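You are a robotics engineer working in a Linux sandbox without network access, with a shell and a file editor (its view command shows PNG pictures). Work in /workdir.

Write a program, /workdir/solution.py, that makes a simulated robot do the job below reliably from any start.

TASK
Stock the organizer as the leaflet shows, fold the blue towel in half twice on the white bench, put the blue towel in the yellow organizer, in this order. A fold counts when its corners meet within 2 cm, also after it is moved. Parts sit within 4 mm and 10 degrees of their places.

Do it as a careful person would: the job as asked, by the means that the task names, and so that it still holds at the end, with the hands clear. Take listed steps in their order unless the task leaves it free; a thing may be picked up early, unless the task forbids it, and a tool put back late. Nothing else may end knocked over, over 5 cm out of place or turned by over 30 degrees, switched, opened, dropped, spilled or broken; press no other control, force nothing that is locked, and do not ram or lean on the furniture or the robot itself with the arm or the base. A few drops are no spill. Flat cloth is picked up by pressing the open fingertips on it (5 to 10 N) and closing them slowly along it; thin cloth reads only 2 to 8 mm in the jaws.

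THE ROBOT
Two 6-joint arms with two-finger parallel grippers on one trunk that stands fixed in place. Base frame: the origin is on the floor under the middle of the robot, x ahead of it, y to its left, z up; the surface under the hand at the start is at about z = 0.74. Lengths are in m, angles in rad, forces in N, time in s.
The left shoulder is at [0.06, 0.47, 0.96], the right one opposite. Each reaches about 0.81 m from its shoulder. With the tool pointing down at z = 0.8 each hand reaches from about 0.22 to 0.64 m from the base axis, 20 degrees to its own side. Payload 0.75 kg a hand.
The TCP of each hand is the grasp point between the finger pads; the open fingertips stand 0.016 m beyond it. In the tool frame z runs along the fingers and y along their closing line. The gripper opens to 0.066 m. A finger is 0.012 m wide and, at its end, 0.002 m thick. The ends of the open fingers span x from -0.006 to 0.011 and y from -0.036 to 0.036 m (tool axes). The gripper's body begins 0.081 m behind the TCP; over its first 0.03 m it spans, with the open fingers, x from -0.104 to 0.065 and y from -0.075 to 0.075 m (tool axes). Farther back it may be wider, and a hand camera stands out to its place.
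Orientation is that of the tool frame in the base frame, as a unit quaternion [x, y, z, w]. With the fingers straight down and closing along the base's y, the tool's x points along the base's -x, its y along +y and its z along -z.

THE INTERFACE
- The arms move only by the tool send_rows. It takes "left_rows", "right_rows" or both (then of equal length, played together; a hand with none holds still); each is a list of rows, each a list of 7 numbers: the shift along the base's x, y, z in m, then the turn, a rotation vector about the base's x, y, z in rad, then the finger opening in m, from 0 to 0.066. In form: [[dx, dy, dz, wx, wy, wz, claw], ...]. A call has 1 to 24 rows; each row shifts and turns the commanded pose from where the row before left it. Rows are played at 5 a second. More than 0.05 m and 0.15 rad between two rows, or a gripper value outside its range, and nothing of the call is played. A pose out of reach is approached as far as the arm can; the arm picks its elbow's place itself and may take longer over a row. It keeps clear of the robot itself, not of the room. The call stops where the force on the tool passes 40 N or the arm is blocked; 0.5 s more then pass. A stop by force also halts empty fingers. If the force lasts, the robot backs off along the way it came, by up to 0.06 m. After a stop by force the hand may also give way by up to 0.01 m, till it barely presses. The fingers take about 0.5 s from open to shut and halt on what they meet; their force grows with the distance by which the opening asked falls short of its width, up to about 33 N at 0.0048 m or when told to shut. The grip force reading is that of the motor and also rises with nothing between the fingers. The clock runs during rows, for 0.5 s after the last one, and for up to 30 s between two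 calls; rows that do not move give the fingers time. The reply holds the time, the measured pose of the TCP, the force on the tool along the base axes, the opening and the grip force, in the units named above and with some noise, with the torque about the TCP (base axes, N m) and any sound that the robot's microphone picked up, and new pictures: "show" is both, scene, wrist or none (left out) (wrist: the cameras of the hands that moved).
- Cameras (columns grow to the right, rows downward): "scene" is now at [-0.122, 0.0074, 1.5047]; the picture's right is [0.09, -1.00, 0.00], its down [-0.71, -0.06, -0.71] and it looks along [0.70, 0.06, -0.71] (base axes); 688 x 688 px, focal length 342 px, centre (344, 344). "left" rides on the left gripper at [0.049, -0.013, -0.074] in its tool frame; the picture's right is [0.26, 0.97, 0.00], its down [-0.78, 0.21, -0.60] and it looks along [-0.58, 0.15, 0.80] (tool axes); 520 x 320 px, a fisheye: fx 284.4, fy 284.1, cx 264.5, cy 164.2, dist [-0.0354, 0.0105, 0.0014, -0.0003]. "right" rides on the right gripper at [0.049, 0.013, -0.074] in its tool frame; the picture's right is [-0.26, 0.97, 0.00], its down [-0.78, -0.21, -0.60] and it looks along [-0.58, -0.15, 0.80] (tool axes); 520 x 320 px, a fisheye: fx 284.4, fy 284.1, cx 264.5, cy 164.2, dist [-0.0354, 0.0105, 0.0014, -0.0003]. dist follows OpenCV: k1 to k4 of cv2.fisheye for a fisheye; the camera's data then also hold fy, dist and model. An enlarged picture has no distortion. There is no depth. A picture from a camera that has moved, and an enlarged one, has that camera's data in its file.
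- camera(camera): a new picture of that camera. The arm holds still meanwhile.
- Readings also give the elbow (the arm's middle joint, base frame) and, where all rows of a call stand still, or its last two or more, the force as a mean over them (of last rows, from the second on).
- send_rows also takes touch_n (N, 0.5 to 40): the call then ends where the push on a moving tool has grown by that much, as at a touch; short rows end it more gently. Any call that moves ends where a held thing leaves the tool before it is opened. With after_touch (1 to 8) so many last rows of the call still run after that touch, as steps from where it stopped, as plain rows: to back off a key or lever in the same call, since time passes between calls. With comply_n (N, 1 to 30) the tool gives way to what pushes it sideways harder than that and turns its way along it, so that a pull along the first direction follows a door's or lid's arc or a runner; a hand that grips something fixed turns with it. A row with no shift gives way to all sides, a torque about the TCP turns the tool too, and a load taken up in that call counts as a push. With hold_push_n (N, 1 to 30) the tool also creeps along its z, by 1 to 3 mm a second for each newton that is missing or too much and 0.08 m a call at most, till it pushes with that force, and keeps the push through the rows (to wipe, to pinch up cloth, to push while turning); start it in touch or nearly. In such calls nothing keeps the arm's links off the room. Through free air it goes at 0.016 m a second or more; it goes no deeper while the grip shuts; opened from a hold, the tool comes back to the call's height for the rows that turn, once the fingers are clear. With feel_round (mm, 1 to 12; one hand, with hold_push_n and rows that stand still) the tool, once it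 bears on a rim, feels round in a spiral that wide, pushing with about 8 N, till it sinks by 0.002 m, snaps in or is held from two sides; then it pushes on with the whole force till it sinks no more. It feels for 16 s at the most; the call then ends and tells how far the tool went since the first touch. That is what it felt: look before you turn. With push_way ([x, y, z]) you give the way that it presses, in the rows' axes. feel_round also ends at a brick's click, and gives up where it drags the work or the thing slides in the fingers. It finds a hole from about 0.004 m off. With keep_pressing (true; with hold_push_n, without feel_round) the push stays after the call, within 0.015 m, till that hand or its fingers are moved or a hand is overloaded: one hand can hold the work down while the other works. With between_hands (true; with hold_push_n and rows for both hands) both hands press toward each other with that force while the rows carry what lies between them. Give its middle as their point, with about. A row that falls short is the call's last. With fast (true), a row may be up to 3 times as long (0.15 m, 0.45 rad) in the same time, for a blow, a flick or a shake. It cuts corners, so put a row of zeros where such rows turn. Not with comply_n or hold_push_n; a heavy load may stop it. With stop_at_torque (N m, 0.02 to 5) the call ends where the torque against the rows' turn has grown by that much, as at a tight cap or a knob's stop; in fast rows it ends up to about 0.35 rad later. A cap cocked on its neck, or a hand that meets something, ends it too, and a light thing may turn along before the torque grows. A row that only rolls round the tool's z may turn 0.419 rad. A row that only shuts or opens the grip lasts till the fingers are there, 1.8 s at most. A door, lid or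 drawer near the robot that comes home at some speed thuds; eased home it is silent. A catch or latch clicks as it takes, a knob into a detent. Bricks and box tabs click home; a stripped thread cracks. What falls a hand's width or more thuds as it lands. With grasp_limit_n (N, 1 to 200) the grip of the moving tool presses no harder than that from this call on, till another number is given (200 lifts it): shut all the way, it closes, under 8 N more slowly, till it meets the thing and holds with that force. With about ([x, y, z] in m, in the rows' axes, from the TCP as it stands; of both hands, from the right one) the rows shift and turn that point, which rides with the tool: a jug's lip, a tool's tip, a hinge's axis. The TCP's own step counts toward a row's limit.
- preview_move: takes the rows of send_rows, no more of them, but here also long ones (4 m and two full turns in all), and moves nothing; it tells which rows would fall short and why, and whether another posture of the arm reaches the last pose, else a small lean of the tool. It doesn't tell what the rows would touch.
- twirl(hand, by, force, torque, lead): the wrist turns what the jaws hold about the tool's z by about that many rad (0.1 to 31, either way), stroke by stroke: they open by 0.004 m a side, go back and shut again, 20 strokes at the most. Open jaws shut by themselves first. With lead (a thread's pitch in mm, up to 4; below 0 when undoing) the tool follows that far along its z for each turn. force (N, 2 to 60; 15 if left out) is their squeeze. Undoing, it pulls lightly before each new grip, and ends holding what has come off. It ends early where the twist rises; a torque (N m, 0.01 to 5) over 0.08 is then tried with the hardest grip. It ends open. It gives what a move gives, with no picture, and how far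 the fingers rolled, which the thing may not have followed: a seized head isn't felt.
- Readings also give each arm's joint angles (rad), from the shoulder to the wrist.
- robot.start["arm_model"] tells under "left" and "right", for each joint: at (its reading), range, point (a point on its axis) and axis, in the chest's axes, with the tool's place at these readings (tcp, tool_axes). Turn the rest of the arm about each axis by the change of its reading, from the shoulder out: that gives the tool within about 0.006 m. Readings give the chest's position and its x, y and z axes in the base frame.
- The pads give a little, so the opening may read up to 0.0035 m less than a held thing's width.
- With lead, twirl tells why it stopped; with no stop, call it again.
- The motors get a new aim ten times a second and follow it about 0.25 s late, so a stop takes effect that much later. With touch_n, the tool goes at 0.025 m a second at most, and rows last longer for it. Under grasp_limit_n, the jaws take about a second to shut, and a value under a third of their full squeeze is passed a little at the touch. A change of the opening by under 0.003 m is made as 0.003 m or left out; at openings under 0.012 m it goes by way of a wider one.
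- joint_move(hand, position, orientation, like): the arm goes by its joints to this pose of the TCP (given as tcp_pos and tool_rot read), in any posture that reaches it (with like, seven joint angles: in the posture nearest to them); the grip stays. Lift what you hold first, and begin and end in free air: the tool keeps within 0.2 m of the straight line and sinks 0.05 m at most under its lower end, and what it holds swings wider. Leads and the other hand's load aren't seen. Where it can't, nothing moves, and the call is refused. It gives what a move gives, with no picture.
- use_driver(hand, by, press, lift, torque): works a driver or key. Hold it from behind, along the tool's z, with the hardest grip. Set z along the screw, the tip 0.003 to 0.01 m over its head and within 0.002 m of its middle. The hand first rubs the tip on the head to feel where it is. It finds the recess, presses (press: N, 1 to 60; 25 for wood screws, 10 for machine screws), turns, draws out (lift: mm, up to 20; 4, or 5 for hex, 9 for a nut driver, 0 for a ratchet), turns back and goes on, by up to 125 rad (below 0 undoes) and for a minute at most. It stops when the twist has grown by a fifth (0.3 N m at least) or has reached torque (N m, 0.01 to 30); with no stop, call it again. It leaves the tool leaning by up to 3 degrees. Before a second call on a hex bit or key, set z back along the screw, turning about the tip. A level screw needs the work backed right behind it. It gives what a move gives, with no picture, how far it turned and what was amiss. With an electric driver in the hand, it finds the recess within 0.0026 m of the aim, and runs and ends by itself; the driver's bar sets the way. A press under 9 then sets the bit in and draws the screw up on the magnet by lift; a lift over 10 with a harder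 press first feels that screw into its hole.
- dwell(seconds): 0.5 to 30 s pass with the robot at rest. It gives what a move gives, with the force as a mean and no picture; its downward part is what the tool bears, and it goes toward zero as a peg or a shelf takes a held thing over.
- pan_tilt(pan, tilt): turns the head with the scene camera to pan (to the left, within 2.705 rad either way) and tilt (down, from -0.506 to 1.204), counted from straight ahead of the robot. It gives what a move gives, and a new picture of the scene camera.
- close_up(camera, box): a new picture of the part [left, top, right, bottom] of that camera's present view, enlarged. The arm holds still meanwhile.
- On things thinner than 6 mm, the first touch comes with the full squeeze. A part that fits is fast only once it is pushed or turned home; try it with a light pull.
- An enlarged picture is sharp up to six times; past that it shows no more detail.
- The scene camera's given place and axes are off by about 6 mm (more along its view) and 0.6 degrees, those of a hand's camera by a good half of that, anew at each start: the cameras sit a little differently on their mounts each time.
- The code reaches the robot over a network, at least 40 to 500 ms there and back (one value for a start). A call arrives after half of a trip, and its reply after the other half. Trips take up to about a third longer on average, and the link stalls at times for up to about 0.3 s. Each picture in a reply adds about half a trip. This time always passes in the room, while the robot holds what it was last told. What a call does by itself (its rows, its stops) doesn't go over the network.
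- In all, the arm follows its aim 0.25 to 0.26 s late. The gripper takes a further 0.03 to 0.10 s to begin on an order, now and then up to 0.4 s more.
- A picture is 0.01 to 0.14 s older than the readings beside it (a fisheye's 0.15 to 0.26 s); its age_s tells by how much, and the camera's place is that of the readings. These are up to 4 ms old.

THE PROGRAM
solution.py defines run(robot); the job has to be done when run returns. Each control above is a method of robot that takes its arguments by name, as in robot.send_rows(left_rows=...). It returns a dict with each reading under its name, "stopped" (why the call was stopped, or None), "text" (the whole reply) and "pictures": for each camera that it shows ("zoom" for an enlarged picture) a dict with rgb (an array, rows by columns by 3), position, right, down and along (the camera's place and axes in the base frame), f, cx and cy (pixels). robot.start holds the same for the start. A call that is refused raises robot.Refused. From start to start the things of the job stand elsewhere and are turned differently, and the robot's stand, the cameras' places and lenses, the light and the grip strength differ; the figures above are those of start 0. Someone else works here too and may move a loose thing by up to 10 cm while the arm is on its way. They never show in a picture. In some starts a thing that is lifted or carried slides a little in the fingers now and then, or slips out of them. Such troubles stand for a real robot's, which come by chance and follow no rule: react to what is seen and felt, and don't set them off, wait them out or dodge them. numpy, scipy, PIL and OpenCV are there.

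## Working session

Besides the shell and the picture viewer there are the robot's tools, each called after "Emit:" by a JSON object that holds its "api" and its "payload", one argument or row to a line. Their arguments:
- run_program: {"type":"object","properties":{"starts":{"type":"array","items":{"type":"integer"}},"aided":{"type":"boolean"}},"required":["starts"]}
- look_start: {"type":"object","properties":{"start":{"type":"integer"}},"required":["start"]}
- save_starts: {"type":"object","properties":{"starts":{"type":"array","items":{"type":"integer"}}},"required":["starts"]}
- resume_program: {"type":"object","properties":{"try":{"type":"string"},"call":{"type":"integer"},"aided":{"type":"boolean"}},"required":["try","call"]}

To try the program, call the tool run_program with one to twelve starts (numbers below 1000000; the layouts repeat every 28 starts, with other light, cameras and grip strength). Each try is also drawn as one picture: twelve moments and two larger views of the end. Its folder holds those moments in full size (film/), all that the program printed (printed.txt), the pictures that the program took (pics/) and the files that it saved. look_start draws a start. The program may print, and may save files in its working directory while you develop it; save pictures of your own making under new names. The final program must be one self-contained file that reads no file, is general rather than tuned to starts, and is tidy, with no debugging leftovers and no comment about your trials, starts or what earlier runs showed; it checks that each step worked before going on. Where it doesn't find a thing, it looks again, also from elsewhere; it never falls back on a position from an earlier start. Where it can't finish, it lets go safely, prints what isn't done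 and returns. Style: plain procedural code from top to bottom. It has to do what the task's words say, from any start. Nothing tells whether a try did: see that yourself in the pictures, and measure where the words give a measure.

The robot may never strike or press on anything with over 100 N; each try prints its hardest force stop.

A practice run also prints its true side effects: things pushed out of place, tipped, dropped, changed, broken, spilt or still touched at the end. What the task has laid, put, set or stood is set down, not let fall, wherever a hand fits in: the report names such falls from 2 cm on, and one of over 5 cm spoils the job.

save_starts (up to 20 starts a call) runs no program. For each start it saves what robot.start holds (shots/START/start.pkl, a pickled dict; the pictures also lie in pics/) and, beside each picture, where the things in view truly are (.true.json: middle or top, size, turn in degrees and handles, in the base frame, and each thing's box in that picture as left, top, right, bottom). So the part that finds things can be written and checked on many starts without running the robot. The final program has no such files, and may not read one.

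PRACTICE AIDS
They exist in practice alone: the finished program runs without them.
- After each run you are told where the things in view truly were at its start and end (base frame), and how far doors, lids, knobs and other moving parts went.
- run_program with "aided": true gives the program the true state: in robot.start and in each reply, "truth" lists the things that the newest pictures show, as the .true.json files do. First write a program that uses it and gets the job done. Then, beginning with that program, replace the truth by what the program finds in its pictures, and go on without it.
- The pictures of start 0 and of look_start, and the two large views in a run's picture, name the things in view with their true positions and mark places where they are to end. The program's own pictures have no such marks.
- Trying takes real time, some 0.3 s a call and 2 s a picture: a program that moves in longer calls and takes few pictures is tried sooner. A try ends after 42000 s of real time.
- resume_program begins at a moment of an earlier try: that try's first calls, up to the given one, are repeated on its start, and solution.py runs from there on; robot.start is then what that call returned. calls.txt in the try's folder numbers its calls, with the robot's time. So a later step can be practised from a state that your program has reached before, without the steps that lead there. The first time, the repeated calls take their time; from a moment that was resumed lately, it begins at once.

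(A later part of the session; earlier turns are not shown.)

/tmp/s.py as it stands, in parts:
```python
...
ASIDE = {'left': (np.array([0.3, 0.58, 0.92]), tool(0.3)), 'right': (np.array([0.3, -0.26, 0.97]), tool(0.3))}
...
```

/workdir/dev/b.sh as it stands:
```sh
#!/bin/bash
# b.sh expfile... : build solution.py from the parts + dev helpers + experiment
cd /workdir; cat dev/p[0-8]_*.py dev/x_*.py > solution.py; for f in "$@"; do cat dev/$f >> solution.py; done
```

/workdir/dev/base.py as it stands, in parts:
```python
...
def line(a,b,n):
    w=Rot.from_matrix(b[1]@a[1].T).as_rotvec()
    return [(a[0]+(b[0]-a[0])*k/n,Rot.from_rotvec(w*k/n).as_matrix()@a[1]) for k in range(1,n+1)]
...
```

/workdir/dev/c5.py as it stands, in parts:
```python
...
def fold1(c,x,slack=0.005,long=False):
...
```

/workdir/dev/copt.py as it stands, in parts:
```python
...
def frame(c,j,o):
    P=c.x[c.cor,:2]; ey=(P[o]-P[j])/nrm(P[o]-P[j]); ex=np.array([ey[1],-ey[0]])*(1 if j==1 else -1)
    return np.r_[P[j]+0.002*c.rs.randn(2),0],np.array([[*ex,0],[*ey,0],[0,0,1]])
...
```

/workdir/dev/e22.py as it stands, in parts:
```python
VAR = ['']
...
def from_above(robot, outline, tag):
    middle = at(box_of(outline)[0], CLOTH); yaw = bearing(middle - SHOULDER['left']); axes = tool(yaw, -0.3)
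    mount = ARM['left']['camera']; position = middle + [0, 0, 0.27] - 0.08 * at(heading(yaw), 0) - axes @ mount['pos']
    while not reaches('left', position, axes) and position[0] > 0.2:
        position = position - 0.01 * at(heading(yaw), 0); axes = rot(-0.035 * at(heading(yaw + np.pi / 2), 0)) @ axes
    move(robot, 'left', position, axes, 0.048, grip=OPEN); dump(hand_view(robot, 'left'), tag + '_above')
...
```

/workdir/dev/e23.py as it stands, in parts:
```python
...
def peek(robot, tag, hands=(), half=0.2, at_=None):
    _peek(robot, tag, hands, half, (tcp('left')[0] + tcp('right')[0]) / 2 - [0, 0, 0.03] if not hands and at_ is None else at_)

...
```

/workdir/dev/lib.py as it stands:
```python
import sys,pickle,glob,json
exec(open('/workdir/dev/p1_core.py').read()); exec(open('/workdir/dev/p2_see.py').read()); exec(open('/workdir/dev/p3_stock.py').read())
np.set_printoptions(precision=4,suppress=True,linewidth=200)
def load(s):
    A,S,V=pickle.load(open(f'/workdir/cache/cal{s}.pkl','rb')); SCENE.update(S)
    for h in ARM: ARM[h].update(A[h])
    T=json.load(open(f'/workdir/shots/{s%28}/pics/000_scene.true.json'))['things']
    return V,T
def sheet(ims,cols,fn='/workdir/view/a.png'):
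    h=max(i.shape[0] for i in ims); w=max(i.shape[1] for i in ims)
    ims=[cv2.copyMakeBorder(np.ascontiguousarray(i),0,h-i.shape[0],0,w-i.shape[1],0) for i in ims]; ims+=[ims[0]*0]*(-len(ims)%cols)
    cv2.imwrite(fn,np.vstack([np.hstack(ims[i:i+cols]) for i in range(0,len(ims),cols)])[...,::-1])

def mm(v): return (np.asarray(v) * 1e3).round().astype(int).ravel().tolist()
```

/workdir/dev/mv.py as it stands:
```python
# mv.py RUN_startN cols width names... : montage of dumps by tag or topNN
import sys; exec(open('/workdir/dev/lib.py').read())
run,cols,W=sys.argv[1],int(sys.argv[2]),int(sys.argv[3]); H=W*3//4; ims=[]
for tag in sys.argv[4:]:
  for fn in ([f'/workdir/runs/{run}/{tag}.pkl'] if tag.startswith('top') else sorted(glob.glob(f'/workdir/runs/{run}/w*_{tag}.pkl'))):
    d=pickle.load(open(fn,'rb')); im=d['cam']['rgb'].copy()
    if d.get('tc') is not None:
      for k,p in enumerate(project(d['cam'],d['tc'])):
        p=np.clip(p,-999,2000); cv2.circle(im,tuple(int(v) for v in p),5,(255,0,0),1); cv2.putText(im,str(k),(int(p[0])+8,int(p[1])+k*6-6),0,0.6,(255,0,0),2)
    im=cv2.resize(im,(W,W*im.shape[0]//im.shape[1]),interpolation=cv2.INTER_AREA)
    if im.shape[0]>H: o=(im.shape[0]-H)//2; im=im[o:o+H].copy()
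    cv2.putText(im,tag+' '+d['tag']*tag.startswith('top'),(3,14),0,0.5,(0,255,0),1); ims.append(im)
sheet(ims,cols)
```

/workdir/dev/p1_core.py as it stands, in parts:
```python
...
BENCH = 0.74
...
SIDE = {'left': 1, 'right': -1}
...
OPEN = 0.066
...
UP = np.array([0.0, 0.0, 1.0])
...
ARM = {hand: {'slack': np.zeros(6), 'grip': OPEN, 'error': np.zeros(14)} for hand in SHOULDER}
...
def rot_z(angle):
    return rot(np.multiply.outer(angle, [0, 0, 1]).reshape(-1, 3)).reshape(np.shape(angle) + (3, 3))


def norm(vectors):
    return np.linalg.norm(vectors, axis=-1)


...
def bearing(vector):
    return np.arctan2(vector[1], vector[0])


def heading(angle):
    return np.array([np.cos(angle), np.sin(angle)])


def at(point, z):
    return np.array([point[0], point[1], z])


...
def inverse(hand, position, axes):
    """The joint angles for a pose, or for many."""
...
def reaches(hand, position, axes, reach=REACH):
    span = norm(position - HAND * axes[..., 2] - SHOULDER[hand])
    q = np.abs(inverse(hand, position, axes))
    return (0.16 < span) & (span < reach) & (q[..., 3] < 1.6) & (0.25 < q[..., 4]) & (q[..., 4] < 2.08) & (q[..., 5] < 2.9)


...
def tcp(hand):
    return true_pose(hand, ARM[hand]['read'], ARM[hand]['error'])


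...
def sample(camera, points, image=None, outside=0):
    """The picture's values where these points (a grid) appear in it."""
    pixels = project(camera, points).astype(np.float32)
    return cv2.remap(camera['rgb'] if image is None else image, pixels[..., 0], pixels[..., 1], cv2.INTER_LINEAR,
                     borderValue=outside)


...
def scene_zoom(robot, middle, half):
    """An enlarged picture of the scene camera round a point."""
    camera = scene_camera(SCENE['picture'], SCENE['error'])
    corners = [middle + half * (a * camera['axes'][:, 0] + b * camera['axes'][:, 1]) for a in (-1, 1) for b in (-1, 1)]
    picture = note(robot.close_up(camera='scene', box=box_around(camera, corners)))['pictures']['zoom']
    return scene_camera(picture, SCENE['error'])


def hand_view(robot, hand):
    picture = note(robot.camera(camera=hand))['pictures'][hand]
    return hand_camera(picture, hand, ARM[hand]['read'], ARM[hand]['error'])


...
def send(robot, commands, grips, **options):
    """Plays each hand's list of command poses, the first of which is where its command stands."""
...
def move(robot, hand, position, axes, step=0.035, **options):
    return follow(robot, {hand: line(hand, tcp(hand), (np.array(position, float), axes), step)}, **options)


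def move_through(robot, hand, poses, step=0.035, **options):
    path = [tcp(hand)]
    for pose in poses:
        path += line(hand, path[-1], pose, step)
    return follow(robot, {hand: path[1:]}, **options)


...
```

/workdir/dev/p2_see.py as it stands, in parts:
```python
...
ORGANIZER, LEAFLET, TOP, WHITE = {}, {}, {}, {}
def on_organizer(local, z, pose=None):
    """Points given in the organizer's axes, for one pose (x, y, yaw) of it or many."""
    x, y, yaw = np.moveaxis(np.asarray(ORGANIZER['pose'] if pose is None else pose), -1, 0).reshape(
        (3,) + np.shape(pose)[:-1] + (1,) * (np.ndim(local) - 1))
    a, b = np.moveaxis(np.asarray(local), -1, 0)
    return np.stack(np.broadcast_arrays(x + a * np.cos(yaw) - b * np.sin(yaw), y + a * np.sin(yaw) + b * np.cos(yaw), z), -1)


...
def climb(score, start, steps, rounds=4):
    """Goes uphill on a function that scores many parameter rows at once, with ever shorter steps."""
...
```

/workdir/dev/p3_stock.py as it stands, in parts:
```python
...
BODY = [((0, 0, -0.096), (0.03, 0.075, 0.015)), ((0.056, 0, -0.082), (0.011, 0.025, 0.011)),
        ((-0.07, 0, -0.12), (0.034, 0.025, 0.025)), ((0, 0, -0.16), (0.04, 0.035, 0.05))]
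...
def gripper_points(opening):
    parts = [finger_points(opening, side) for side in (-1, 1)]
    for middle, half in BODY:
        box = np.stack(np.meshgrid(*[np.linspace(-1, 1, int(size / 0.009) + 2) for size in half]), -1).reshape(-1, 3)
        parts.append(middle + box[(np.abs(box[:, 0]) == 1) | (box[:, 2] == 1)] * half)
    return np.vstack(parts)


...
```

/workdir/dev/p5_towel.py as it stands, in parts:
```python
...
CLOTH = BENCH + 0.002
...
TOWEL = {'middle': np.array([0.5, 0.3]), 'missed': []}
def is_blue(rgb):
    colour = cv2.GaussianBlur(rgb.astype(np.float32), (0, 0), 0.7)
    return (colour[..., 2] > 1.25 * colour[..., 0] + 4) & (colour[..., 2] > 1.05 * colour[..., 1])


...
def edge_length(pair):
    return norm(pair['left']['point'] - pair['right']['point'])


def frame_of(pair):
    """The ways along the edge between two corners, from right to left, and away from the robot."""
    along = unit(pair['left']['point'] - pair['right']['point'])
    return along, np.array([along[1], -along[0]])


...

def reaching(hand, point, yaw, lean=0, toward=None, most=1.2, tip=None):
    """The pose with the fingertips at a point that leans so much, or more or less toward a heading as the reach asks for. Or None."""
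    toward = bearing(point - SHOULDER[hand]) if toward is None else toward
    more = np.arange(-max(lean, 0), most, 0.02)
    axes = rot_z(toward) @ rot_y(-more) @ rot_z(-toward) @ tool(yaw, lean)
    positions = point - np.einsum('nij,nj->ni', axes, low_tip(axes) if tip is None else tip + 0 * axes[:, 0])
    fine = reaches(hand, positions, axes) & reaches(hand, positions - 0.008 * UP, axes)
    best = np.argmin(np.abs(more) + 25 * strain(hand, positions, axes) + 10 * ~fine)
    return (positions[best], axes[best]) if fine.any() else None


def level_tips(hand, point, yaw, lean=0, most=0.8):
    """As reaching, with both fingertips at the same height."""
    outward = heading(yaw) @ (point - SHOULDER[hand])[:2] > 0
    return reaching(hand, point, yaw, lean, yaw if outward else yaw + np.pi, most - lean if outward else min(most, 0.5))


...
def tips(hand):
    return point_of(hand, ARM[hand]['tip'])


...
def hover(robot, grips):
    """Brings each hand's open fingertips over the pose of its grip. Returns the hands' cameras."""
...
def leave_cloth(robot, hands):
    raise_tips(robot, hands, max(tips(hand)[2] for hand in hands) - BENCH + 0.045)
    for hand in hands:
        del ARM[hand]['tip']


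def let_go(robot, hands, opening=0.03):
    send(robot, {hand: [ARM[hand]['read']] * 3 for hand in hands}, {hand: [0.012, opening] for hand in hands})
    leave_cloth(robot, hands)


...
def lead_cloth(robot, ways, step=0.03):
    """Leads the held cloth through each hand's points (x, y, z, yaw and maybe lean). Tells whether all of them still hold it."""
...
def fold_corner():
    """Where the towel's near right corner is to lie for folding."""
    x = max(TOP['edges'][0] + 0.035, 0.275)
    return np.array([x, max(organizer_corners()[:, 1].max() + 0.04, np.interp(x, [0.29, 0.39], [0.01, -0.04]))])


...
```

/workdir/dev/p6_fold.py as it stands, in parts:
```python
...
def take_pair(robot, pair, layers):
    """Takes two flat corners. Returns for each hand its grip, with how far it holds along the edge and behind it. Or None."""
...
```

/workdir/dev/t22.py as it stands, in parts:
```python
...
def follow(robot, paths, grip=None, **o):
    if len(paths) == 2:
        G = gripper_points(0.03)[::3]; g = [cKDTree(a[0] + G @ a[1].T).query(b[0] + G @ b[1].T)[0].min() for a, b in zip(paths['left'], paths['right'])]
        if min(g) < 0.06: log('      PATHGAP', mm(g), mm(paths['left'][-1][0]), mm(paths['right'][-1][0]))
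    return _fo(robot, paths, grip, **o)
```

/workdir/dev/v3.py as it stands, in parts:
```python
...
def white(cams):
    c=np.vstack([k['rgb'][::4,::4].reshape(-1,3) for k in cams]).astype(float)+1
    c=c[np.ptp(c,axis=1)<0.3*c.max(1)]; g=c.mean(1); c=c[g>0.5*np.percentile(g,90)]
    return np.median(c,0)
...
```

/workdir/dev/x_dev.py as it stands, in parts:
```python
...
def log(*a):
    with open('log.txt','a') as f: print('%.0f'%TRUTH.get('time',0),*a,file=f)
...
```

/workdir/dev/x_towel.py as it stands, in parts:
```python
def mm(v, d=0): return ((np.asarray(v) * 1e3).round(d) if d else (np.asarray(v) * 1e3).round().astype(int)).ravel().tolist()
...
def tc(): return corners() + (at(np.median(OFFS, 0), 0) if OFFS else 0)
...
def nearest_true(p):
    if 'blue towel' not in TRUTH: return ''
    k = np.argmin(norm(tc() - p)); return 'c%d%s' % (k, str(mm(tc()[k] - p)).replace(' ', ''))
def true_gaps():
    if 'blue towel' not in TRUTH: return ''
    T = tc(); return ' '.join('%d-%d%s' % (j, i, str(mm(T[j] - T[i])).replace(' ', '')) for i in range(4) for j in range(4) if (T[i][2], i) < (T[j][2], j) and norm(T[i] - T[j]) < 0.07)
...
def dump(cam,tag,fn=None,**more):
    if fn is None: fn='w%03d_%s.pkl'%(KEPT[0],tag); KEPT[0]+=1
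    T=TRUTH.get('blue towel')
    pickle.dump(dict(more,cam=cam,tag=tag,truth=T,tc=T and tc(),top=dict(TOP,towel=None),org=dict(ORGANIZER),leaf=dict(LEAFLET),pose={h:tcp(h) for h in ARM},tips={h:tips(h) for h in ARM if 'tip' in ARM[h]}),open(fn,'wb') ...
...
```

```bash
cd /workdir; python3 - <<'E'
s=open('dev/e24.py').read()
s+='''

def fold_over(robot, pair, length):
    """Takes both layers by the near corners and turns them over onto the far ones, like a page. Tells whether it did."""
    def lead(left, turn, stations, step=0.02):
        return lead_cloth(robot, {hand: [[*(left + x * heading(turn) - k * width * heading(turn + np.pi / 2)), BENCH + z,
                                          turn + SIDE[hand] * turns[k][0], turns[k][1]] for x, z, *turns in stations]
                                  for k, hand in enumerate(ARM)}, step)

    grips = take_pair(robot, pair, 2)
    if grips is None:
        return False
    turn, width = bearing(frame_of(pair)[1]), norm((tips('left') - tips('right'))[:2]) - 0.018
    back = (fold_corner()[0] + 0.03 - tips('left')[0]) / np.cos(turn)
    crease = tips('left')[:2] + back * heading(turn) - 0.009 * heading(turn + np.pi / 2)
    held = lead(crease, turn, [(-back - 0.005, 0.05, (-0.5, 0), (-0.785, 0.68)), (-0.035, 0.12, (0.7, -0.4), (-0.6, 0.68)),
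                               (0.005, 0.115, (0.8, -0.55), (0.2, 0.3)), (0.05, 0.065, (1, -0.65), (0.9, -0.3))])
    guess = np.r_[crease + 0.125 * heading(turn) + 0.03 * heading(turn + np.pi / 2), turn + 0.1]
    camera = scene_zoom(robot, at(crease + [0.08, -0.05], CLOTH + 0.03), 0.17); dump(camera, 'over_s'); log('   guess', mm(guess), mm(tips('left')), mm(tips('right')), mm(width), true_gaps())
    corner = far_end(camera, guess, edge_length(pair)) if held else None
    if corner is None:
        let_go(robot, list(ARM))
        return False
    a, b = PAR.get('a', 0.022), PAR.get('b', 0.018)
    lead(corner[:2] - b * heading(corner[2] + np.pi / 2), corner[2], [(-a - x, z, (0.7, -0.8), (1.1, -0.6)) for x, z in ((0.015, 0.04), (0, 0.018))], 0.015)
    def rel(p): return mm((p[:2] - corner[:2]) @ rot_z(corner[2])[:2, :2]) + mm(p[2] - BENCH)
    def tell(tag): peek(robot, tag, list(ARM)); log('      rel', *[rel(tips(h)) for h in ARM if 'tip' in ARM[h]], '|', *[rel(p) for p in tc()])
    tell('low')
    for hands in PAR.get('order', [list(ARM)]):
        send(robot, {hand: [ARM[hand]['read']] * 3 for hand in hands}, {hand: [0.012, 0.03] for hand in hands}); tell('open')
        follow(robot, {hand: line(hand, tcp(hand), (tcp(hand)[0] - 0.05 * tcp(hand)[1][:, 2], tcp(hand)[1]), 0.015) for hand in hands})
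    leave_cloth(robot, list(ARM))
    TOWEL['middle'] = on_organizer((-length / 4, -edge_length(pair) / 2), 0, corner)[:2]
    return True
PAR = {}
def fold(robot, pair, length, layers, fold1=fold):
    PAR.update(eval('dict(%s)' % VAR[0].split(':')[1]))
    return fold1(robot, pair, length, 1) if layers == 1 else fold_over(robot, pair, length)
def finish(robot, outline):
    from_above(robot, outline, 'F2')
'''
open('dev/e24.py','w').write(s)
E
echo '["b:", "c:order=[[\"right\"],[\"left\"]]"]' > dev/queue.json
cat > dev/t24.py <<'E'
def far_end(camera, guess, width): return guess + [0, 0, 0.1]
E
dev/b.sh e22.py e24.py t22.py t24.py; V=0 python3 dev/mock.py 0 | tail -3; cut -c1-220 /tmp/mock/999_start0/log.txt | tail -22;  dev/b.sh e22.py e24.py
```

```text
mock ok: calls 36 sim s 57 pics 17
10     down ([-9, 3, -10], [8, 12, 0])
15    shoved left [6, -2, -6] [-7, 11, 0] [-0.4  0.4  0.6]
23   TURNED  (array([0.45  , 0.1335]), 0.30000001192092896, 0.16699999570846558, np.float64(3.141592653589793))
23 TOP 0 turned 0.36 [448, 368, 741, 411, 285, 764, 517, 240, 741, 594, 464, 741]
23       PATHGAP [839, 760, 680, 594, 509, 425, 341, 256, 162, 127, 106, 62, 54, 49, 49] [321, 196, 794] [316, 66, 795]
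27    over left ([2, 2], 'c1[109,66,22]')
27    over right ([2, 2], 'c1[109,233,22]')
27       PATHGAP [44, 49] [323, 198, 769] [318, 68, 770]
28       PATHGAP [53, 50, 48] [321, 200, 752] [319, 68, 753]
30     down ([-8, 6, -10], [12, 9, -5]) ([4, 0, -6], [3, -1, -4])
32       PATHGAP [42, 43] [315, 204, 771] [322, 68, 772]
34     closed ('left', 0.002, 'c1[95,82,-1]') ('right', 0.002, 'c1[87,214,-9]')
34    held [-16, 14] [20, 23] 
34    held [448, 368, 741, 411, 285, 764, 517, 240, 741, 594, 464, 741] [0.002, 0.002] 
34       PATHGAP [49, 43, 38, 39, 40, 44, 41, 41, 44, 44, 47, 52, 58, 62, 62, 63, 66, 64, 63, 58, 49, 44, 45, 50, 51, 52, 53, 58, 63, 64, 71, 74, 81, 87, 93, 95] [375, 207, 813] [373, 68, 816]
43    guess [442, 224, 100] [369, 194, 796] [364, 76, 782] [113] 
45    low [448, 368, 741, 411, 285, 764, 517, 240, 741, 594, 464, 741] [0.002, 0.002] 
45       rel [-23, -17, 18] [-22, -132, 18] | [35, 140, 1] [-18, 66, 24] [77, 1, 1] [197, 205, 1]
46    open [448, 368, 741, 411, 285, 764, 517, 240, 741, 594, 464, 741] [0.03, 0.03] 
46       rel [-23, -17, 18] [-22, -132, 18] | [35, 140, 1] [-18, 66, 24] [77, 1, 1] [197, 205, 1]
54 TOP 1 F2 0.36 [448, 368, 741, 411, 285, 764, 517, 240, 741, 594, 464, 741]
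54 F2  (array([0.3875, 0.105 ]), 0.17000000178813934, 0.1550000011920929, np.float64(1.5707963267948966))
```

Emit:
{"api": "resume_program", "payload": {
  "try": "026_start0",
  "call": 90,
  "aided": true
}}

```text
start 0: the program ran to its end; ended at 265 s after 37 calls; force stops 0; side effects: none; picture: runs/044_start0/film.png
truly, at the start (base frame, m): yellow organizer middle [0.462, 0.026, 0.755], turned -81.0 degrees; brass pipe nipple middle [0.318, -0.196, 0.759], turned -177.0 degrees; brass pipe nipple middle [0.632, -0.241, 0.765], turned 127.0 degrees; brass pipe nipple middle [0.553, -0.187, 0.772], turned 106.0 degrees; brass pipe nipple middle [0.576, -0.286, 0.778], turned -31.0 degrees; brass pipe nipple middle [0.661, -0.173, 0.784], turned -54.0 degrees; brass pipe nipple middle [0.438, -0.279, 0.791], turned -87.0 degrees; black pipe nipple middle [0.552, -0.35, 0.759], turned -84.0 degrees; black pipe nipple middle [0.343, -0.355, 0.765], turned -179.0 degrees; black pipe nipple middle [0.451, -0.177, 0.772], turned -65.0 degrees; black pipe nipple middle [0.296, -0.277, 0.778], turned 66.0 degrees; black pipe nipple middle [0.35, -0.257, 0.784], turned 119.0 degrees; black pipe nipple middle [0.504, -0.215, 0.791], turned 176.0 degrees; blue towel middle [0.475, 0.37, 0.755], its own corners [[0.439, 0.372, 0.741], [0.402, 0.289, 0.764], [0.508, 0.244, 0.741], [0.585, 0.468, 0.741]], 36% lying open; white bench top [0.595, 0.215, 0.74], turned -90.0 degrees; yellow organizer top [0.516, 0.034, 0.744], turned -81.0 degrees
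truly, at the end (base frame, m): yellow organizer middle [0.508, -0.249, 0.755], turned -82.0 degrees; brass pipe nipple middle [0.318, -0.196, 0.759], turned -177.0 degrees; brass pipe nipple middle [0.654, -0.368, 0.765], turned 132.0 degrees; brass pipe nipple middle [0.58, -0.379, 0.772], turned 111.0 degrees; brass pipe nipple middle [0.601, -0.376, 0.778], turned -3.0 degrees; brass pipe nipple middle [0.696, -0.36, 0.784], turned -59.0 degrees; brass pipe nipple middle [0.456, -0.396, 0.791], turned -92.0 degrees; black pipe nipple middle [0.558, -0.385, 0.759], turned -77.0 degrees; black pipe nipple middle [0.341, -0.359, 0.765], turned 176.0 degrees; black pipe nipple middle [0.486, -0.395, 0.772], turned -68.0 degrees; black pipe nipple middle [0.296, -0.277, 0.778], turned 66.0 degrees; black pipe nipple middle [0.374, -0.41, 0.784], turned 114.0 degrees; black pipe nipple middle [0.532, -0.388, 0.791], turned 177.0 degrees; blue towel middle [0.432, 0.114, 0.749], its own corners [[0.454, 0.21, 0.744], [0.467, 0.217, 0.744], [0.422, 0.18, 0.787], [0.454, 0.209, 0.741]], 25% lying open; white bench top [0.595, 0.215, 0.74], turned -90.0 degrees; yellow organizer top [0.562, -0.242, 0.744], turned -82.0 degrees
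```

```bash
cd /workdir; R=$(ls runs | tail -1); tail -n +8 runs/$R/log.txt | cut -c1-230; python3 dev/mv.py $R 3 480 over_s low_s open_s low_l open_l F2_above
```

```text
221     down ([1, -2, -1], [-11, -7, -5]) ([1, 3, -1], [16, -3, -3])
231     closed ('left', 0.0027, 'c1[-15,16,10]') ('right', 0.0025, 'c2[-38,118,22]')
231    held [-22, 17] [26, 15] 2-1[-2,-5,5] 0-3[3,0,3]
231    held [583, 208, 744, 315, 175, 761, 313, 170, 766, 579, 207, 741] [0.0027, 0.0025] 2-1[-2,-5,5] 0-3[4,1,3]
241    guess [435, 202, 308] [364, 158, 803] [381, 69, 801] [91] 2-1[8,7,0] 0-3[0,1,3]
241    far end [471, 199, 292] 26.0
244    low [462, 208, 744, 450, 180, 783, 459, 185, 782, 462, 207, 741] [0.0022, 0.002] 1-0[-12,-28,39] 2-0[-3,-23,38] 1-2[-9,-5,1] 0-3[0,1,3] 1-3[-12,-27,42] 2-3[-3,-22,41]
244       rel [-20, -18, 20] [-22, -113, 40] | [-6, 11, 4] [-26, -12, 43] [-16, -10, 42] [-6, 10, 1]
252    open [462, 208, 744, 456, 181, 784, 436, 177, 790, 462, 207, 741] [0.0302, 0.03] 1-0[-6,-27,40] 2-0[-26,-31,46] 2-1[-20,-4,6] 0-3[0,1,3] 1-3[-6,-26,43] 2-3[-26,-30,49]
252       rel [-18, -17, 19] [-21, -113, 40] | [-6, 11, 4] [-20, -13, 44] [-40, -11, 50] [-6, 10, 1]
261 TOP 1 F2 0.25 [462, 208, 744, 475, 215, 744, 430, 178, 787, 462, 207, 741]
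261 F2 1-0[13,7,0] 2-0[-32,-30,43] 0-3[0,1,3] 1-3[13,8,3] 2-3[-32,-29,46] (array([0.456 , 0.1118]), 0.16731932759284973, 0.1612699180841446, np.float64(2.0121436051526933))
```

View /workdir/view/a.png

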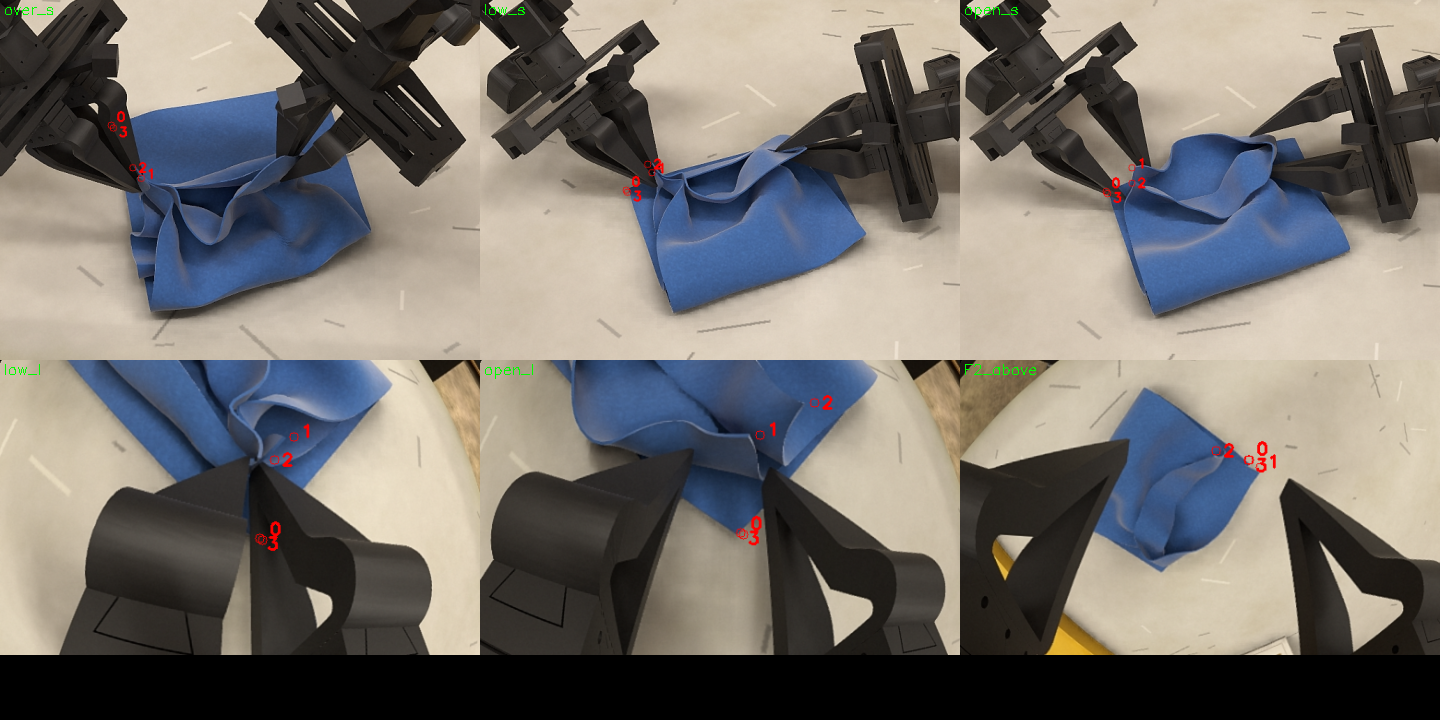

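```bash
cd /workdir; sed -n 1,78p dev/p3_stock.py; cat > /tmp/q.py <<'E'
exec(open('/workdir/dev/lib.py').read())
for r in ('043','044'):
  for fn in sorted(glob.glob('/workdir/runs/%s_start0/w*_s.pkl'%r)):
    d=pickle.load(open(fn,'rb')); G=gripper_points(0.01); G=G[G[:,2]<-0.05]
    print(r,d['tag'], *[(h, mm(p+G[np.argmin(G@a[2])]@a.T), a[:,2].round(2), a[2,1].round(2), inverse(h,p,a).round(2)) for h,(p,a) in d['pose'].items()],sep='\n    ') if d['tag'] in('low_s',) else 0
E
python3 /tmp/q.py
```

```text
# ---------------------------------------------------------------- keeping the gripper clear of things

# The gripper's rail, cameras and motor as boxes in the tool's axes: middle and half size.
BODY = [((0, 0, -0.096), (0.03, 0.075, 0.015)), ((0.056, 0, -0.082), (0.011, 0.025, 0.011)),
        ((-0.07, 0, -0.12), (0.034, 0.025, 0.025)), ((0, 0, -0.16), (0.04, 0.035, 0.05))]
MAP = level_grid((0.55, 0.05), 0.8, 0.002)[200:-200]
MARGINS = {0.002: np.inf, 0.005: 3.0, 0.009: 1.0, 0.015: 0.3}    # what it costs to come closer to a thing


def gripper_points(opening):
    parts = [finger_points(opening, side) for side in (-1, 1)]
    for middle, half in BODY:
        box = np.stack(np.meshgrid(*[np.linspace(-1, 1, int(size / 0.009) + 2) for size in half]), -1).reshape(-1, 3)
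        parts.append(middle + box[(np.abs(box[:, 0]) == 1) | (box[:, 2] == 1)] * half)
    return np.vstack(parts)


def height_map(but=None):
    """How high things stand on the bench."""
    gap, local = organizer_gap(MAP), in_organizer(MAP)
    heights = np.where((-0.005 < gap) & (gap < 0) & (local[..., 0] > -0.058), WALL, ground(MAP))
    behind, aside = np.moveaxis((MAP[..., :2] - LEAFLET['pose'][:2]) @ rot_z(LEAFLET['pose'][2])[:2, :2], -1, 0)
    heights = np.maximum(heights, BENCH + np.clip(3 * behind + 0.015, 0, 0.29) * (np.abs(aside) < 0.218))
    heights = np.maximum(heights, BENCH + 0.06 * TOP['towel'])
    for nipple in NIPPLES:
        if nipple is not but and nipple['state'] in ('loose', 'seated'):
            end = nipple['length'] / 2 * nipple['axis']
            offset = MAP[..., :2] - nipple['middle'][:2]
            along = np.clip(offset @ end[:2] / max(end[:2] @ end[:2], 1e-9), -1, 1)
            top = nipple['middle'][2] + abs(end[2]) + nipple['radius'] * norm(nipple['axis'][:2])
            heights = np.maximum(heights, top * (norm(offset - along[..., None] * end[:2]) < nipple['radius'] + 0.001))
    return heights.astype(np.float32)


def widened(heights, margin):
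    return cv2.dilate(heights, cv2.getStructuringElement(cv2.MORPH_ELLIPSE, (2 * round(margin / 0.002) + 1,) * 2))


def height_at(heights, points):
    cells = np.clip(np.rint((points[..., :2] - MAP[0, 0, :2]) / 0.002).astype(int), 0, np.subtract(heights.shape, 1))
    return heights[cells[..., 0], cells[..., 1]]


def sunk(heights, points, positions, axes):
    """How deep the tool's points lie under a height map, for each pose."""
    placed = positions[..., None, :] + points @ np.swapaxes(axes, -1, -2)
    return (height_at(heights, placed) - placed[..., 2]).max(-1)


def travel(robot, hand, goal, heights, load=(), grip=None):
    """Goes up, over what stands in the way, and down to a pose, with a load given as points in the tool's axes.
    Tells whether nothing stopped it."""
    start = tcp(hand)
    points = np.vstack([gripper_points(ARM[hand]['width']), gripper_points(grip or 0), np.reshape(load, (-1, 3))])
    positions, axes = map(np.array, zip(start, *line(hand, start, goal, 0.04)))
    need = positions[:, 2] + sunk(widened(heights, 0.022), points, positions, axes) + 0.018
    need = np.max([need, np.r_[need[1:], goal[0][2]], np.r_[start[0][2], need[:-1]]], axis=0)
    k = 0
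    while k < len(need) - 1:
        ahead = k + 1 + np.argmax((need[k + 1:] - need[k]) / np.arange(1, len(need) - k))
        need[k:ahead + 1] = np.linspace(need[k], need[ahead], ahead - k + 1)
        k = ahead
    positions[:, 2] = need
    way = list(zip(positions, axes))
    path = (line(hand, start, way[0], 0.025) + way[:1]) * bool(need[0] > start[0][2] + 0.004) + way[1:]
    if need[-1] > goal[0][2] + 0.004:
        path += way[-1:] + line(hand, way[-1], goal, 0.025)
    return not follow(robot, {hand: path + path[-1:]}, grip)['stopped']


def park(robot, hand):
    for _ in range(3):
        if norm(tcp(hand)[0] - parked(hand)[0]) > 0.05:
            travel(robot, hand, parked(hand), height_map())


043
    low_s
    ('left', [494, 276, 755], array([-0.42, -0.58, -0.7 ]), np.float64(0.0), array([-0.4 ,  0.79,  1.64, -0.88,  1.14, -0.79]))
    ('right', [476, -78, 774], array([-0.26,  0.61, -0.75]), np.float64(0.26), array([0.78, 1.06, 0.98, 0.83, 0.98, 1.12]))
044
    low_s
    ('left', [564, 295, 757], array([-0.39, -0.6 , -0.69]), np.float64(0.0), array([-0.32,  0.93,  1.32, -0.82,  1.27, -0.91]))
    ('right', [479, -37, 736], array([ 0.01,  0.93, -0.36]), np.float64(0.81), array([0.69, 1.2 , 0.94, 1.59, 0.8 , 0.07]))
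```

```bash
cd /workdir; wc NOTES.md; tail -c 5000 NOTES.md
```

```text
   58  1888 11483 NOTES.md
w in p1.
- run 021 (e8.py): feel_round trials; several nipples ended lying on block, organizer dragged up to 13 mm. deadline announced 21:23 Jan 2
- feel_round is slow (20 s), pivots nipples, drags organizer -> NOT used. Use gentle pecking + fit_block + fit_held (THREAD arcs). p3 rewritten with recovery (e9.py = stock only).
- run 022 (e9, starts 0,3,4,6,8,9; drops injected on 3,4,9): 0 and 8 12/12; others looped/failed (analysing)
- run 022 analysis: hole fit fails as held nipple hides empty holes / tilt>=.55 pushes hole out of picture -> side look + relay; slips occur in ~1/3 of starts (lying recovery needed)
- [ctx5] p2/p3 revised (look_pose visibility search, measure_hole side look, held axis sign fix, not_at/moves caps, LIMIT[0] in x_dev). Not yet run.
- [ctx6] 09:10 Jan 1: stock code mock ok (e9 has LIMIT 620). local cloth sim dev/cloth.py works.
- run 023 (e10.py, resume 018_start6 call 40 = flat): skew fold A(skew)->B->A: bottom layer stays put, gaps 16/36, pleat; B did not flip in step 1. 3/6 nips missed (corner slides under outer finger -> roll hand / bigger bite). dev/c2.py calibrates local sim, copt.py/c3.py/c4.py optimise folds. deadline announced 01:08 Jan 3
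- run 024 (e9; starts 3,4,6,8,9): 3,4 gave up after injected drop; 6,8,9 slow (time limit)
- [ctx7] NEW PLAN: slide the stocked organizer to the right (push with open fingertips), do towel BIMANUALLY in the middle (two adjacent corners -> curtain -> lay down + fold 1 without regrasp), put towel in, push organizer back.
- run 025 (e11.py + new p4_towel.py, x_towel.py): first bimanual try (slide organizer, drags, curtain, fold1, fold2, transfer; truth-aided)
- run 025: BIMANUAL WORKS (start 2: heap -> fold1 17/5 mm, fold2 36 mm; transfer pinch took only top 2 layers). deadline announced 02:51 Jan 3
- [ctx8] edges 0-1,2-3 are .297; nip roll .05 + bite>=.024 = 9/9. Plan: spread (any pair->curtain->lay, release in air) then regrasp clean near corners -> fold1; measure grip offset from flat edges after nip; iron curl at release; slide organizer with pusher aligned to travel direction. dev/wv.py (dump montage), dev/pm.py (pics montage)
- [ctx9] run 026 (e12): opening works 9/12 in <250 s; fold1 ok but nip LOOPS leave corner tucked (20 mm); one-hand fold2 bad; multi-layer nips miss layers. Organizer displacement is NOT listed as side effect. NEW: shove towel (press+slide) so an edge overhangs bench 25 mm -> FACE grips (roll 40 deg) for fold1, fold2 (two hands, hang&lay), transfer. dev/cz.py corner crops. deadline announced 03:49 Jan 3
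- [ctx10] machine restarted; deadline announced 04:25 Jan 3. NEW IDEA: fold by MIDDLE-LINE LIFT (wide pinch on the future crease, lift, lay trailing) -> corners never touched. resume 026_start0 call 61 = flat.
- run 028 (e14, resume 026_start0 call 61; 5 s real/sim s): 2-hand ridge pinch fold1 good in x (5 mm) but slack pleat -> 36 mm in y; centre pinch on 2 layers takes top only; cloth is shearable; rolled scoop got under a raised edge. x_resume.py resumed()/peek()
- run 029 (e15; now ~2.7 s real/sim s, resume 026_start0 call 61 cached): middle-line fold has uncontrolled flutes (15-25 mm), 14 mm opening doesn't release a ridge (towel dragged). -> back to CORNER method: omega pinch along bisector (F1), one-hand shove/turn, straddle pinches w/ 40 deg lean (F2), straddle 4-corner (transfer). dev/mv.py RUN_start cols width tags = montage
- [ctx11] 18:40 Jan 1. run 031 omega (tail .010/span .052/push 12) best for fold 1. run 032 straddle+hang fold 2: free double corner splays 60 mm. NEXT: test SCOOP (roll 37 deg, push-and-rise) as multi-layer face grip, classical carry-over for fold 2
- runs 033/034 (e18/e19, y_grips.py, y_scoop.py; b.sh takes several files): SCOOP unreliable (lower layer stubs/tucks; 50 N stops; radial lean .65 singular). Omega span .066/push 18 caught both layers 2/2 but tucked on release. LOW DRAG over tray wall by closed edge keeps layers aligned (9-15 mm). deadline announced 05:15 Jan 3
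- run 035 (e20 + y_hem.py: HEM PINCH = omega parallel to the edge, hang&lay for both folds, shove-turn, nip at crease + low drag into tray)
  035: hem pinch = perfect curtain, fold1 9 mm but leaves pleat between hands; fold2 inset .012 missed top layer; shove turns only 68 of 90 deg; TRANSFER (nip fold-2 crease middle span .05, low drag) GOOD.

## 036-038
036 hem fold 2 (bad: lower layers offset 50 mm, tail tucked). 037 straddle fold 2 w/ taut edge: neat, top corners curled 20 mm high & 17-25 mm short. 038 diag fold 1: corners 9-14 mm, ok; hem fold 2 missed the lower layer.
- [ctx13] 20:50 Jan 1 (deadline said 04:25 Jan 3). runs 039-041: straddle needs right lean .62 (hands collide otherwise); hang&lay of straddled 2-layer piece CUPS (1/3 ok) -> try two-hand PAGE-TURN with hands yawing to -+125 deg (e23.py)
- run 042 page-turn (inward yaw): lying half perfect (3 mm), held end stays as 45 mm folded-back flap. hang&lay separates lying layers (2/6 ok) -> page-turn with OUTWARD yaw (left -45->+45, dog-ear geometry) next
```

```bash
cd /workdir
python3 - <<'E'
s=open('dev/p5_towel.py').read()
s=s.replace('''    fine = reaches(hand, positions, axes) & reaches(hand, positions - 0.008 * UP, axes)
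''','''    fine = reaches(hand, positions, axes) & reaches(hand, positions - 0.008 * UP, axes)
    fine &= positions[:, 2] + (axes[:, 2] @ BODY_CORNERS.T).min(1) > BENCH + 0.006
''')
s=s.replace('''def reaching(hand''','''BODY_CORNERS = np.array([np.add(middle, np.multiply(half, (x, y, 1))) for middle, half in BODY for x in (-1, 1) for y in (-1, 1)])


def reaching(hand''')
open('dev/p5_towel.py','w').write(s)
E
cat > dev/e24.py <<'E'

def far_end(camera, white, guess, width):
    """The far left corner (x, y, heading) of the half that lies, from its far edge and the sides next to it. Or None."""
    blue = is_blue(camera['rgb'])
    bare = ~blue & (cv2.GaussianBlur(camera['rgb'], (0, 0), 1).mean(2) > 0.45 * white.mean())
    shades = cv2.GaussianBlur(np.dstack([blue, bare]).astype(np.float32), (0, 0), 2)
    marks = np.array([(0, -y, 1, 0, 1) for y in np.arange(0.004, width - 0.02, 0.004)]
                     + [(-x, y, 0, side, weight * (1.5 - x / 0.07)) for x in np.arange(0.004, 0.1, 0.004)
                        for y, side, weight in ((0, 1, 1), (-width, -1, 0.4))])

    def score(poses):
        inside, outside = (sample(camera, on_organizer(marks[:, :2] + way * marks[:, 2:4], CLOTH + 0.002, poses), shades)
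                           for way in (-0.0025, 0.0025))
        return (inside[..., 0] * outside[..., 1]) @ marks[:, 4]

    steps = np.meshgrid(np.arange(-0.06, 0.061, 0.004), np.arange(-0.04, 0.041, 0.004), np.arange(-0.45, 0.46, 0.05))
    poses = guess + np.stack(steps, -1).reshape(-1, 3)
    pose, best = climb(score, poses[np.argmax(score(poses))], [0.002, 0.002, 0.025])
    log('   far end', mm(pose), '%.1f' % best, nearest_true(at(pose, CLOTH)))
    return pose if best > 14 else None


def stroke(robot, corner):
    """Strokes over the folded towel toward its far edge, which lays a flap down that has stayed standing."""
    poses = [level_tips('left', on_organizer((x, -0.055), BENCH + z, corner), corner[2]) for x, z in ((-0.09, 0.022), (-0.03, 0.02), (0.01, 0.016))]
    if all(poses):
        hover(robot, {'left': {'pose': (poses[0][0] + 0.02 * UP, poses[0][1]), 'opening': OPEN}})
        move_through(robot, 'left', poses + [(poses[-1][0] + 0.04 * UP, poses[-1][1])], 0.015)


def fold_over(robot, pair, length):
    """Takes both layers by the near corners and turns them over onto the far ones, like a page. Tells whether it did."""
    def lead(frame, stations, step=0.02):
        return lead_cloth(robot, {hand: [[*on_organizer((x, -inset - k * width), BENCH + z, frame), frame[2] + SIDE[hand] * turns[k][0], turns[k][1]]
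                                         for x, z, *turns in stations] for k, hand in enumerate(ARM)}, step)

    grips = take_pair(robot, pair, 2)
    if grips is None:
        return False
    inset, width = PAR.get('b', 0.018), norm((tips('left') - tips('right'))[:2]) - PAR.get('w', 0.01)
    crease = np.array([max(TOP['edges'][0] + 0.03, 0.305), pair['left']['point'][1], PAR.get('t', -0.15)])
    lead(crease, [(tips('left')[0] - crease[0] - 0.005, 0.05, (-0.35, 0), (-0.95, 0.68)), (-0.025, 0.12, (0.85, -0.4), (-0.75, 0.68))])
    log('   up', mm(tips('left')), mm(tips('right')), mm(width)); peek(robot, 'up', [])
    crease[2] += 0.2
    held = lead(crease, [(0.01, 0.115, (0.8, -0.55), (0.2, 0.3)), (0.06, 0.07, (0.9, -0.65), (0.9, -0.3))])
    camera = scene_zoom(robot, on_organizer((0.08, -0.07), CLOTH + 0.03, crease), 0.17); dump(camera, 'over_s'); log('   over', mm(crease), mm(tips('left')), mm(tips('right')), true_gaps())
    corner = far_end(camera, WHITE['scene'], np.r_[on_organizer((0.135, 0), 0, crease)[:2], crease[2]], 0.167) if held else None
    if corner is None:
        let_go(robot, list(ARM))
        return False
    turns = (0.75, -0.78), (1.15, -0.6)
    lead(corner, [(-0.04, 0.04, *turns)], 0.015)
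    camera = hand_view(robot, 'left'); dump(camera, 'again_l')
    closer = far_end(camera, WHITE['left'], corner, 0.167)
    corner = corner if closer is None or norm(closer[:2] - corner[:2]) > 0.02 else closer
    lead(corner, [(-PAR.get('a', 0.02), PAR.get('z', 0.013), *turns)], 0.012)
    def rel(p): return mm((p[:2] - corner[:2]) @ rot_z(corner[2])[:2, :2]) + mm(p[2] - BENCH)
    def tell(tag, hands=list(ARM)): peek(robot, tag, hands); log('      rel', *[rel(tips(h)) for h in ARM if 'tip' in ARM[h]], '|', *[rel(p) for p in tc()])
    tell('low')
    for hands in PAR.get('order', [list(ARM)]):
        send(robot, {hand: [ARM[hand]['read']] * 3 for hand in hands}, {hand: [0.012, 0.03] for hand in hands}); tell('open')
        follow(robot, {hand: line(hand, tcp(hand), (tcp(hand)[0] - 0.05 * tcp(hand)[1][:, 2], tcp(hand)[1]), 0.015) for hand in hands})
    leave_cloth(robot, list(ARM)); tell('free', [])
    move(robot, 'right', *ASIDE['right'], 0.048)
    stroke(robot, corner)
    TOWEL['middle'] = on_organizer((-length / 4, -edge_length(pair) / 2), 0, corner)[:2]
    return True
PAR = {}
def fold(robot, pair, length, layers, fold1=fold):
    PAR.update(eval('dict(%s)' % VAR[0].split(':')[1]))
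    return fold1(robot, pair, length, 1) if layers == 1 else fold_over(robot, pair, length)
def finish(robot, outline):
    from_above(robot, outline, 'F2')
_peek = peek
def peek(robot, tag, hands=(), half=0.2, at_=None):
    _peek(robot, tag, hands, half, (tcp('left')[0] + tcp('right')[0]) / 2 - [0, 0, 0.04] if not hands and at_ is None else at_)
_log = log
def log(*a):
    if not (len(a) > 2 and a[0] == '  ' and a[1] in ('low', 'open', 'free', 'held')): _log(*a)
E
echo '["b:", "c:"]' > dev/queue.json
cat > dev/t24.py <<'E'
def far_end(camera, w, guess, width): return guess + [0, 0, 0.03]
E
dev/b.sh e22.py e24.py t22.py t24.py; V=0 python3 dev/mock.py 0 | tail -3; grep -E "PATHGAP|REACH|STOP" /tmp/mock/999_start0/log.txt | cut -c1-220 | tail -22;  dev/b.sh e22.py e24.py
```

```text
mock ok: calls 43 sim s 68 pics 21
23       PATHGAP [839, 760, 680, 594, 509, 425, 341, 256, 162, 127, 106, 62, 54, 49, 49] [321, 196, 794] [316, 66, 795]
27       PATHGAP [44, 49] [323, 198, 769] [318, 68, 770]
28       PATHGAP [53, 50, 48] [321, 200, 752] [319, 68, 753]
32       PATHGAP [42, 43] [315, 204, 771] [322, 68, 772]
34       PATHGAP [51, 49, 46, 51, 55, 51, 47, 46, 48, 52, 58, 65, 68, 68, 69, 72, 75] [288, 212, 872] [256, 81, 877]
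38       PATHGAP [74, 71, 71, 63, 53, 52, 53, 56, 57, 59, 65, 69, 71, 77, 82, 88, 97, 100, 102] [375, 215, 818] [378, 69, 821]
```

Emit:
{"api": "resume_program", "payload": {
  "try": "026_start0",
  "call": 90,
  "aided": true
}}

```text
start 0: the program ran to its end; ended at 278 s after 44 calls; force stops 0; side effects: none; picture: runs/045_start0/film.png
truly, at the start (base frame, m): yellow organizer middle [0.462, 0.026, 0.755], turned -81.0 degrees; brass pipe nipple middle [0.318, -0.196, 0.759], turned -177.0 degrees; brass pipe nipple middle [0.632, -0.241, 0.765], turned 127.0 degrees; brass pipe nipple middle [0.553, -0.187, 0.772], turned 106.0 degrees; brass pipe nipple middle [0.576, -0.286, 0.778], turned -31.0 degrees; brass pipe nipple middle [0.661, -0.173, 0.784], turned -54.0 degrees; brass pipe nipple middle [0.438, -0.279, 0.791], turned -87.0 degrees; black pipe nipple middle [0.552, -0.35, 0.759], turned -84.0 degrees; black pipe nipple middle [0.343, -0.355, 0.765], turned -179.0 degrees; black pipe nipple middle [0.451, -0.177, 0.772], turned -65.0 degrees; black pipe nipple middle [0.296, -0.277, 0.778], turned 66.0 degrees; black pipe nipple middle [0.35, -0.257, 0.784], turned 119.0 degrees; black pipe nipple middle [0.504, -0.215, 0.791], turned 176.0 degrees; blue towel middle [0.475, 0.37, 0.755], its own corners [[0.439, 0.372, 0.741], [0.402, 0.289, 0.764], [0.508, 0.244, 0.741], [0.585, 0.468, 0.741]], 36% lying open; white bench top [0.595, 0.215, 0.74], turned -90.0 degrees; yellow organizer top [0.516, 0.034, 0.744], turned -81.0 degrees
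truly, at the end (base frame, m): yellow organizer middle [0.508, -0.242, 0.755], turned -80.0 degrees; brass pipe nipple middle [0.318, -0.196, 0.759], turned -177.0 degrees; brass pipe nipple middle [0.654, -0.357, 0.765], turned 129.0 degrees; brass pipe nipple middle [0.58, -0.37, 0.772], turned 111.0 degrees; brass pipe nipple middle [0.601, -0.366, 0.778], turned -7.0 degrees; brass pipe nipple middle [0.694, -0.35, 0.784], turned -63.0 degrees; brass pipe nipple middle [0.456, -0.391, 0.791], turned -91.0 degrees; black pipe nipple middle [0.558, -0.377, 0.759], turned -83.0 degrees; black pipe nipple middle [0.341, -0.359, 0.765], turned 176.0 degrees; black pipe nipple middle [0.486, -0.389, 0.772], turned -69.0 degrees; black pipe nipple middle [0.296, -0.277, 0.778], turned 66.0 degrees; black pipe nipple middle [0.375, -0.408, 0.784], turned 111.0 degrees; black pipe nipple middle [0.532, -0.381, 0.791], turned 172.0 degrees; blue towel middle [0.394, 0.114, 0.747], its own corners [[0.452, 0.189, 0.742], [0.455, 0.202, 0.747], [0.457, 0.187, 0.748], [0.454, 0.185, 0.741]], 27% lying open; white bench top [0.595, 0.215, 0.74], turned -90.0 degrees; yellow organizer top [0.562, -0.233, 0.744], turned -80.0 degrees
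```

```bash
cd /workdir; R=$(ls runs | tail -1); tail -n +8 runs/$R/log.txt | cut -c1-230; python3 dev/mv.py $R 4 400 up_s over_s again_l low_s low_l open_s free_s F2_above
```

```text
222     down ([3, -3, -2], [-13, -14, -4]) ([1, 2, -1], [11, -1, -2])
232     closed ('left', 0.0025, 'c2[-16,11,10]') ('right', 0.0022, 'c2[-21,123,16]')
232    held [-24, 21] [22, 13] 1-2[2,5,2] 0-3[0,2,3]
238    up [272, 179, 857] [264, 76, 858] [103]
238    up [456, 200, 746, 262, 179, 879, 271, 180, 878, 459, 197, 743] [] 1-2[-9,-1,1] 0-3[-3,3,3]
243    over [305, 191, 50] [366, 173, 812] [365, 77, 812] 1-2[-6,-1,2] 0-3[-3,3,4]
243    far end [460, 200, -50] 30.1 c3[-5,-3,0]
246    far end [461, 160, -63] 25.9 c3[-3,37,1]
248       rel [-21, -16, 16] [-22, -114, 24] | [-11, 3, 10] [-21, -10, 38] [-16, -9, 35] [-5, 0, 1]
255       rel [-18, -6, 11] [-8, -126, 14] | [-5, 0, 2] [-7, 7, 18] [-5, -6, 35] [-3, -5, 1]
260       rel | [1, -13, 2] [1, -6, 19] [1, -17, 34] [3, -17, 1]
274 TOP 1 F2 0.27 [460, 187, 742, 463, 200, 747, 465, 185, 748, 462, 183, 741]
274 F2 1-0[3,13,5] 2-0[5,-2,6] 2-1[2,-15,1] 0-3[-2,4,1] 1-3[1,17,6] 2-3[3,2,7] (array([0.4175, 0.108 ]), 0.18000000715255737, 0.17100003361701965, np.float64(1.5707963267948966))
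```

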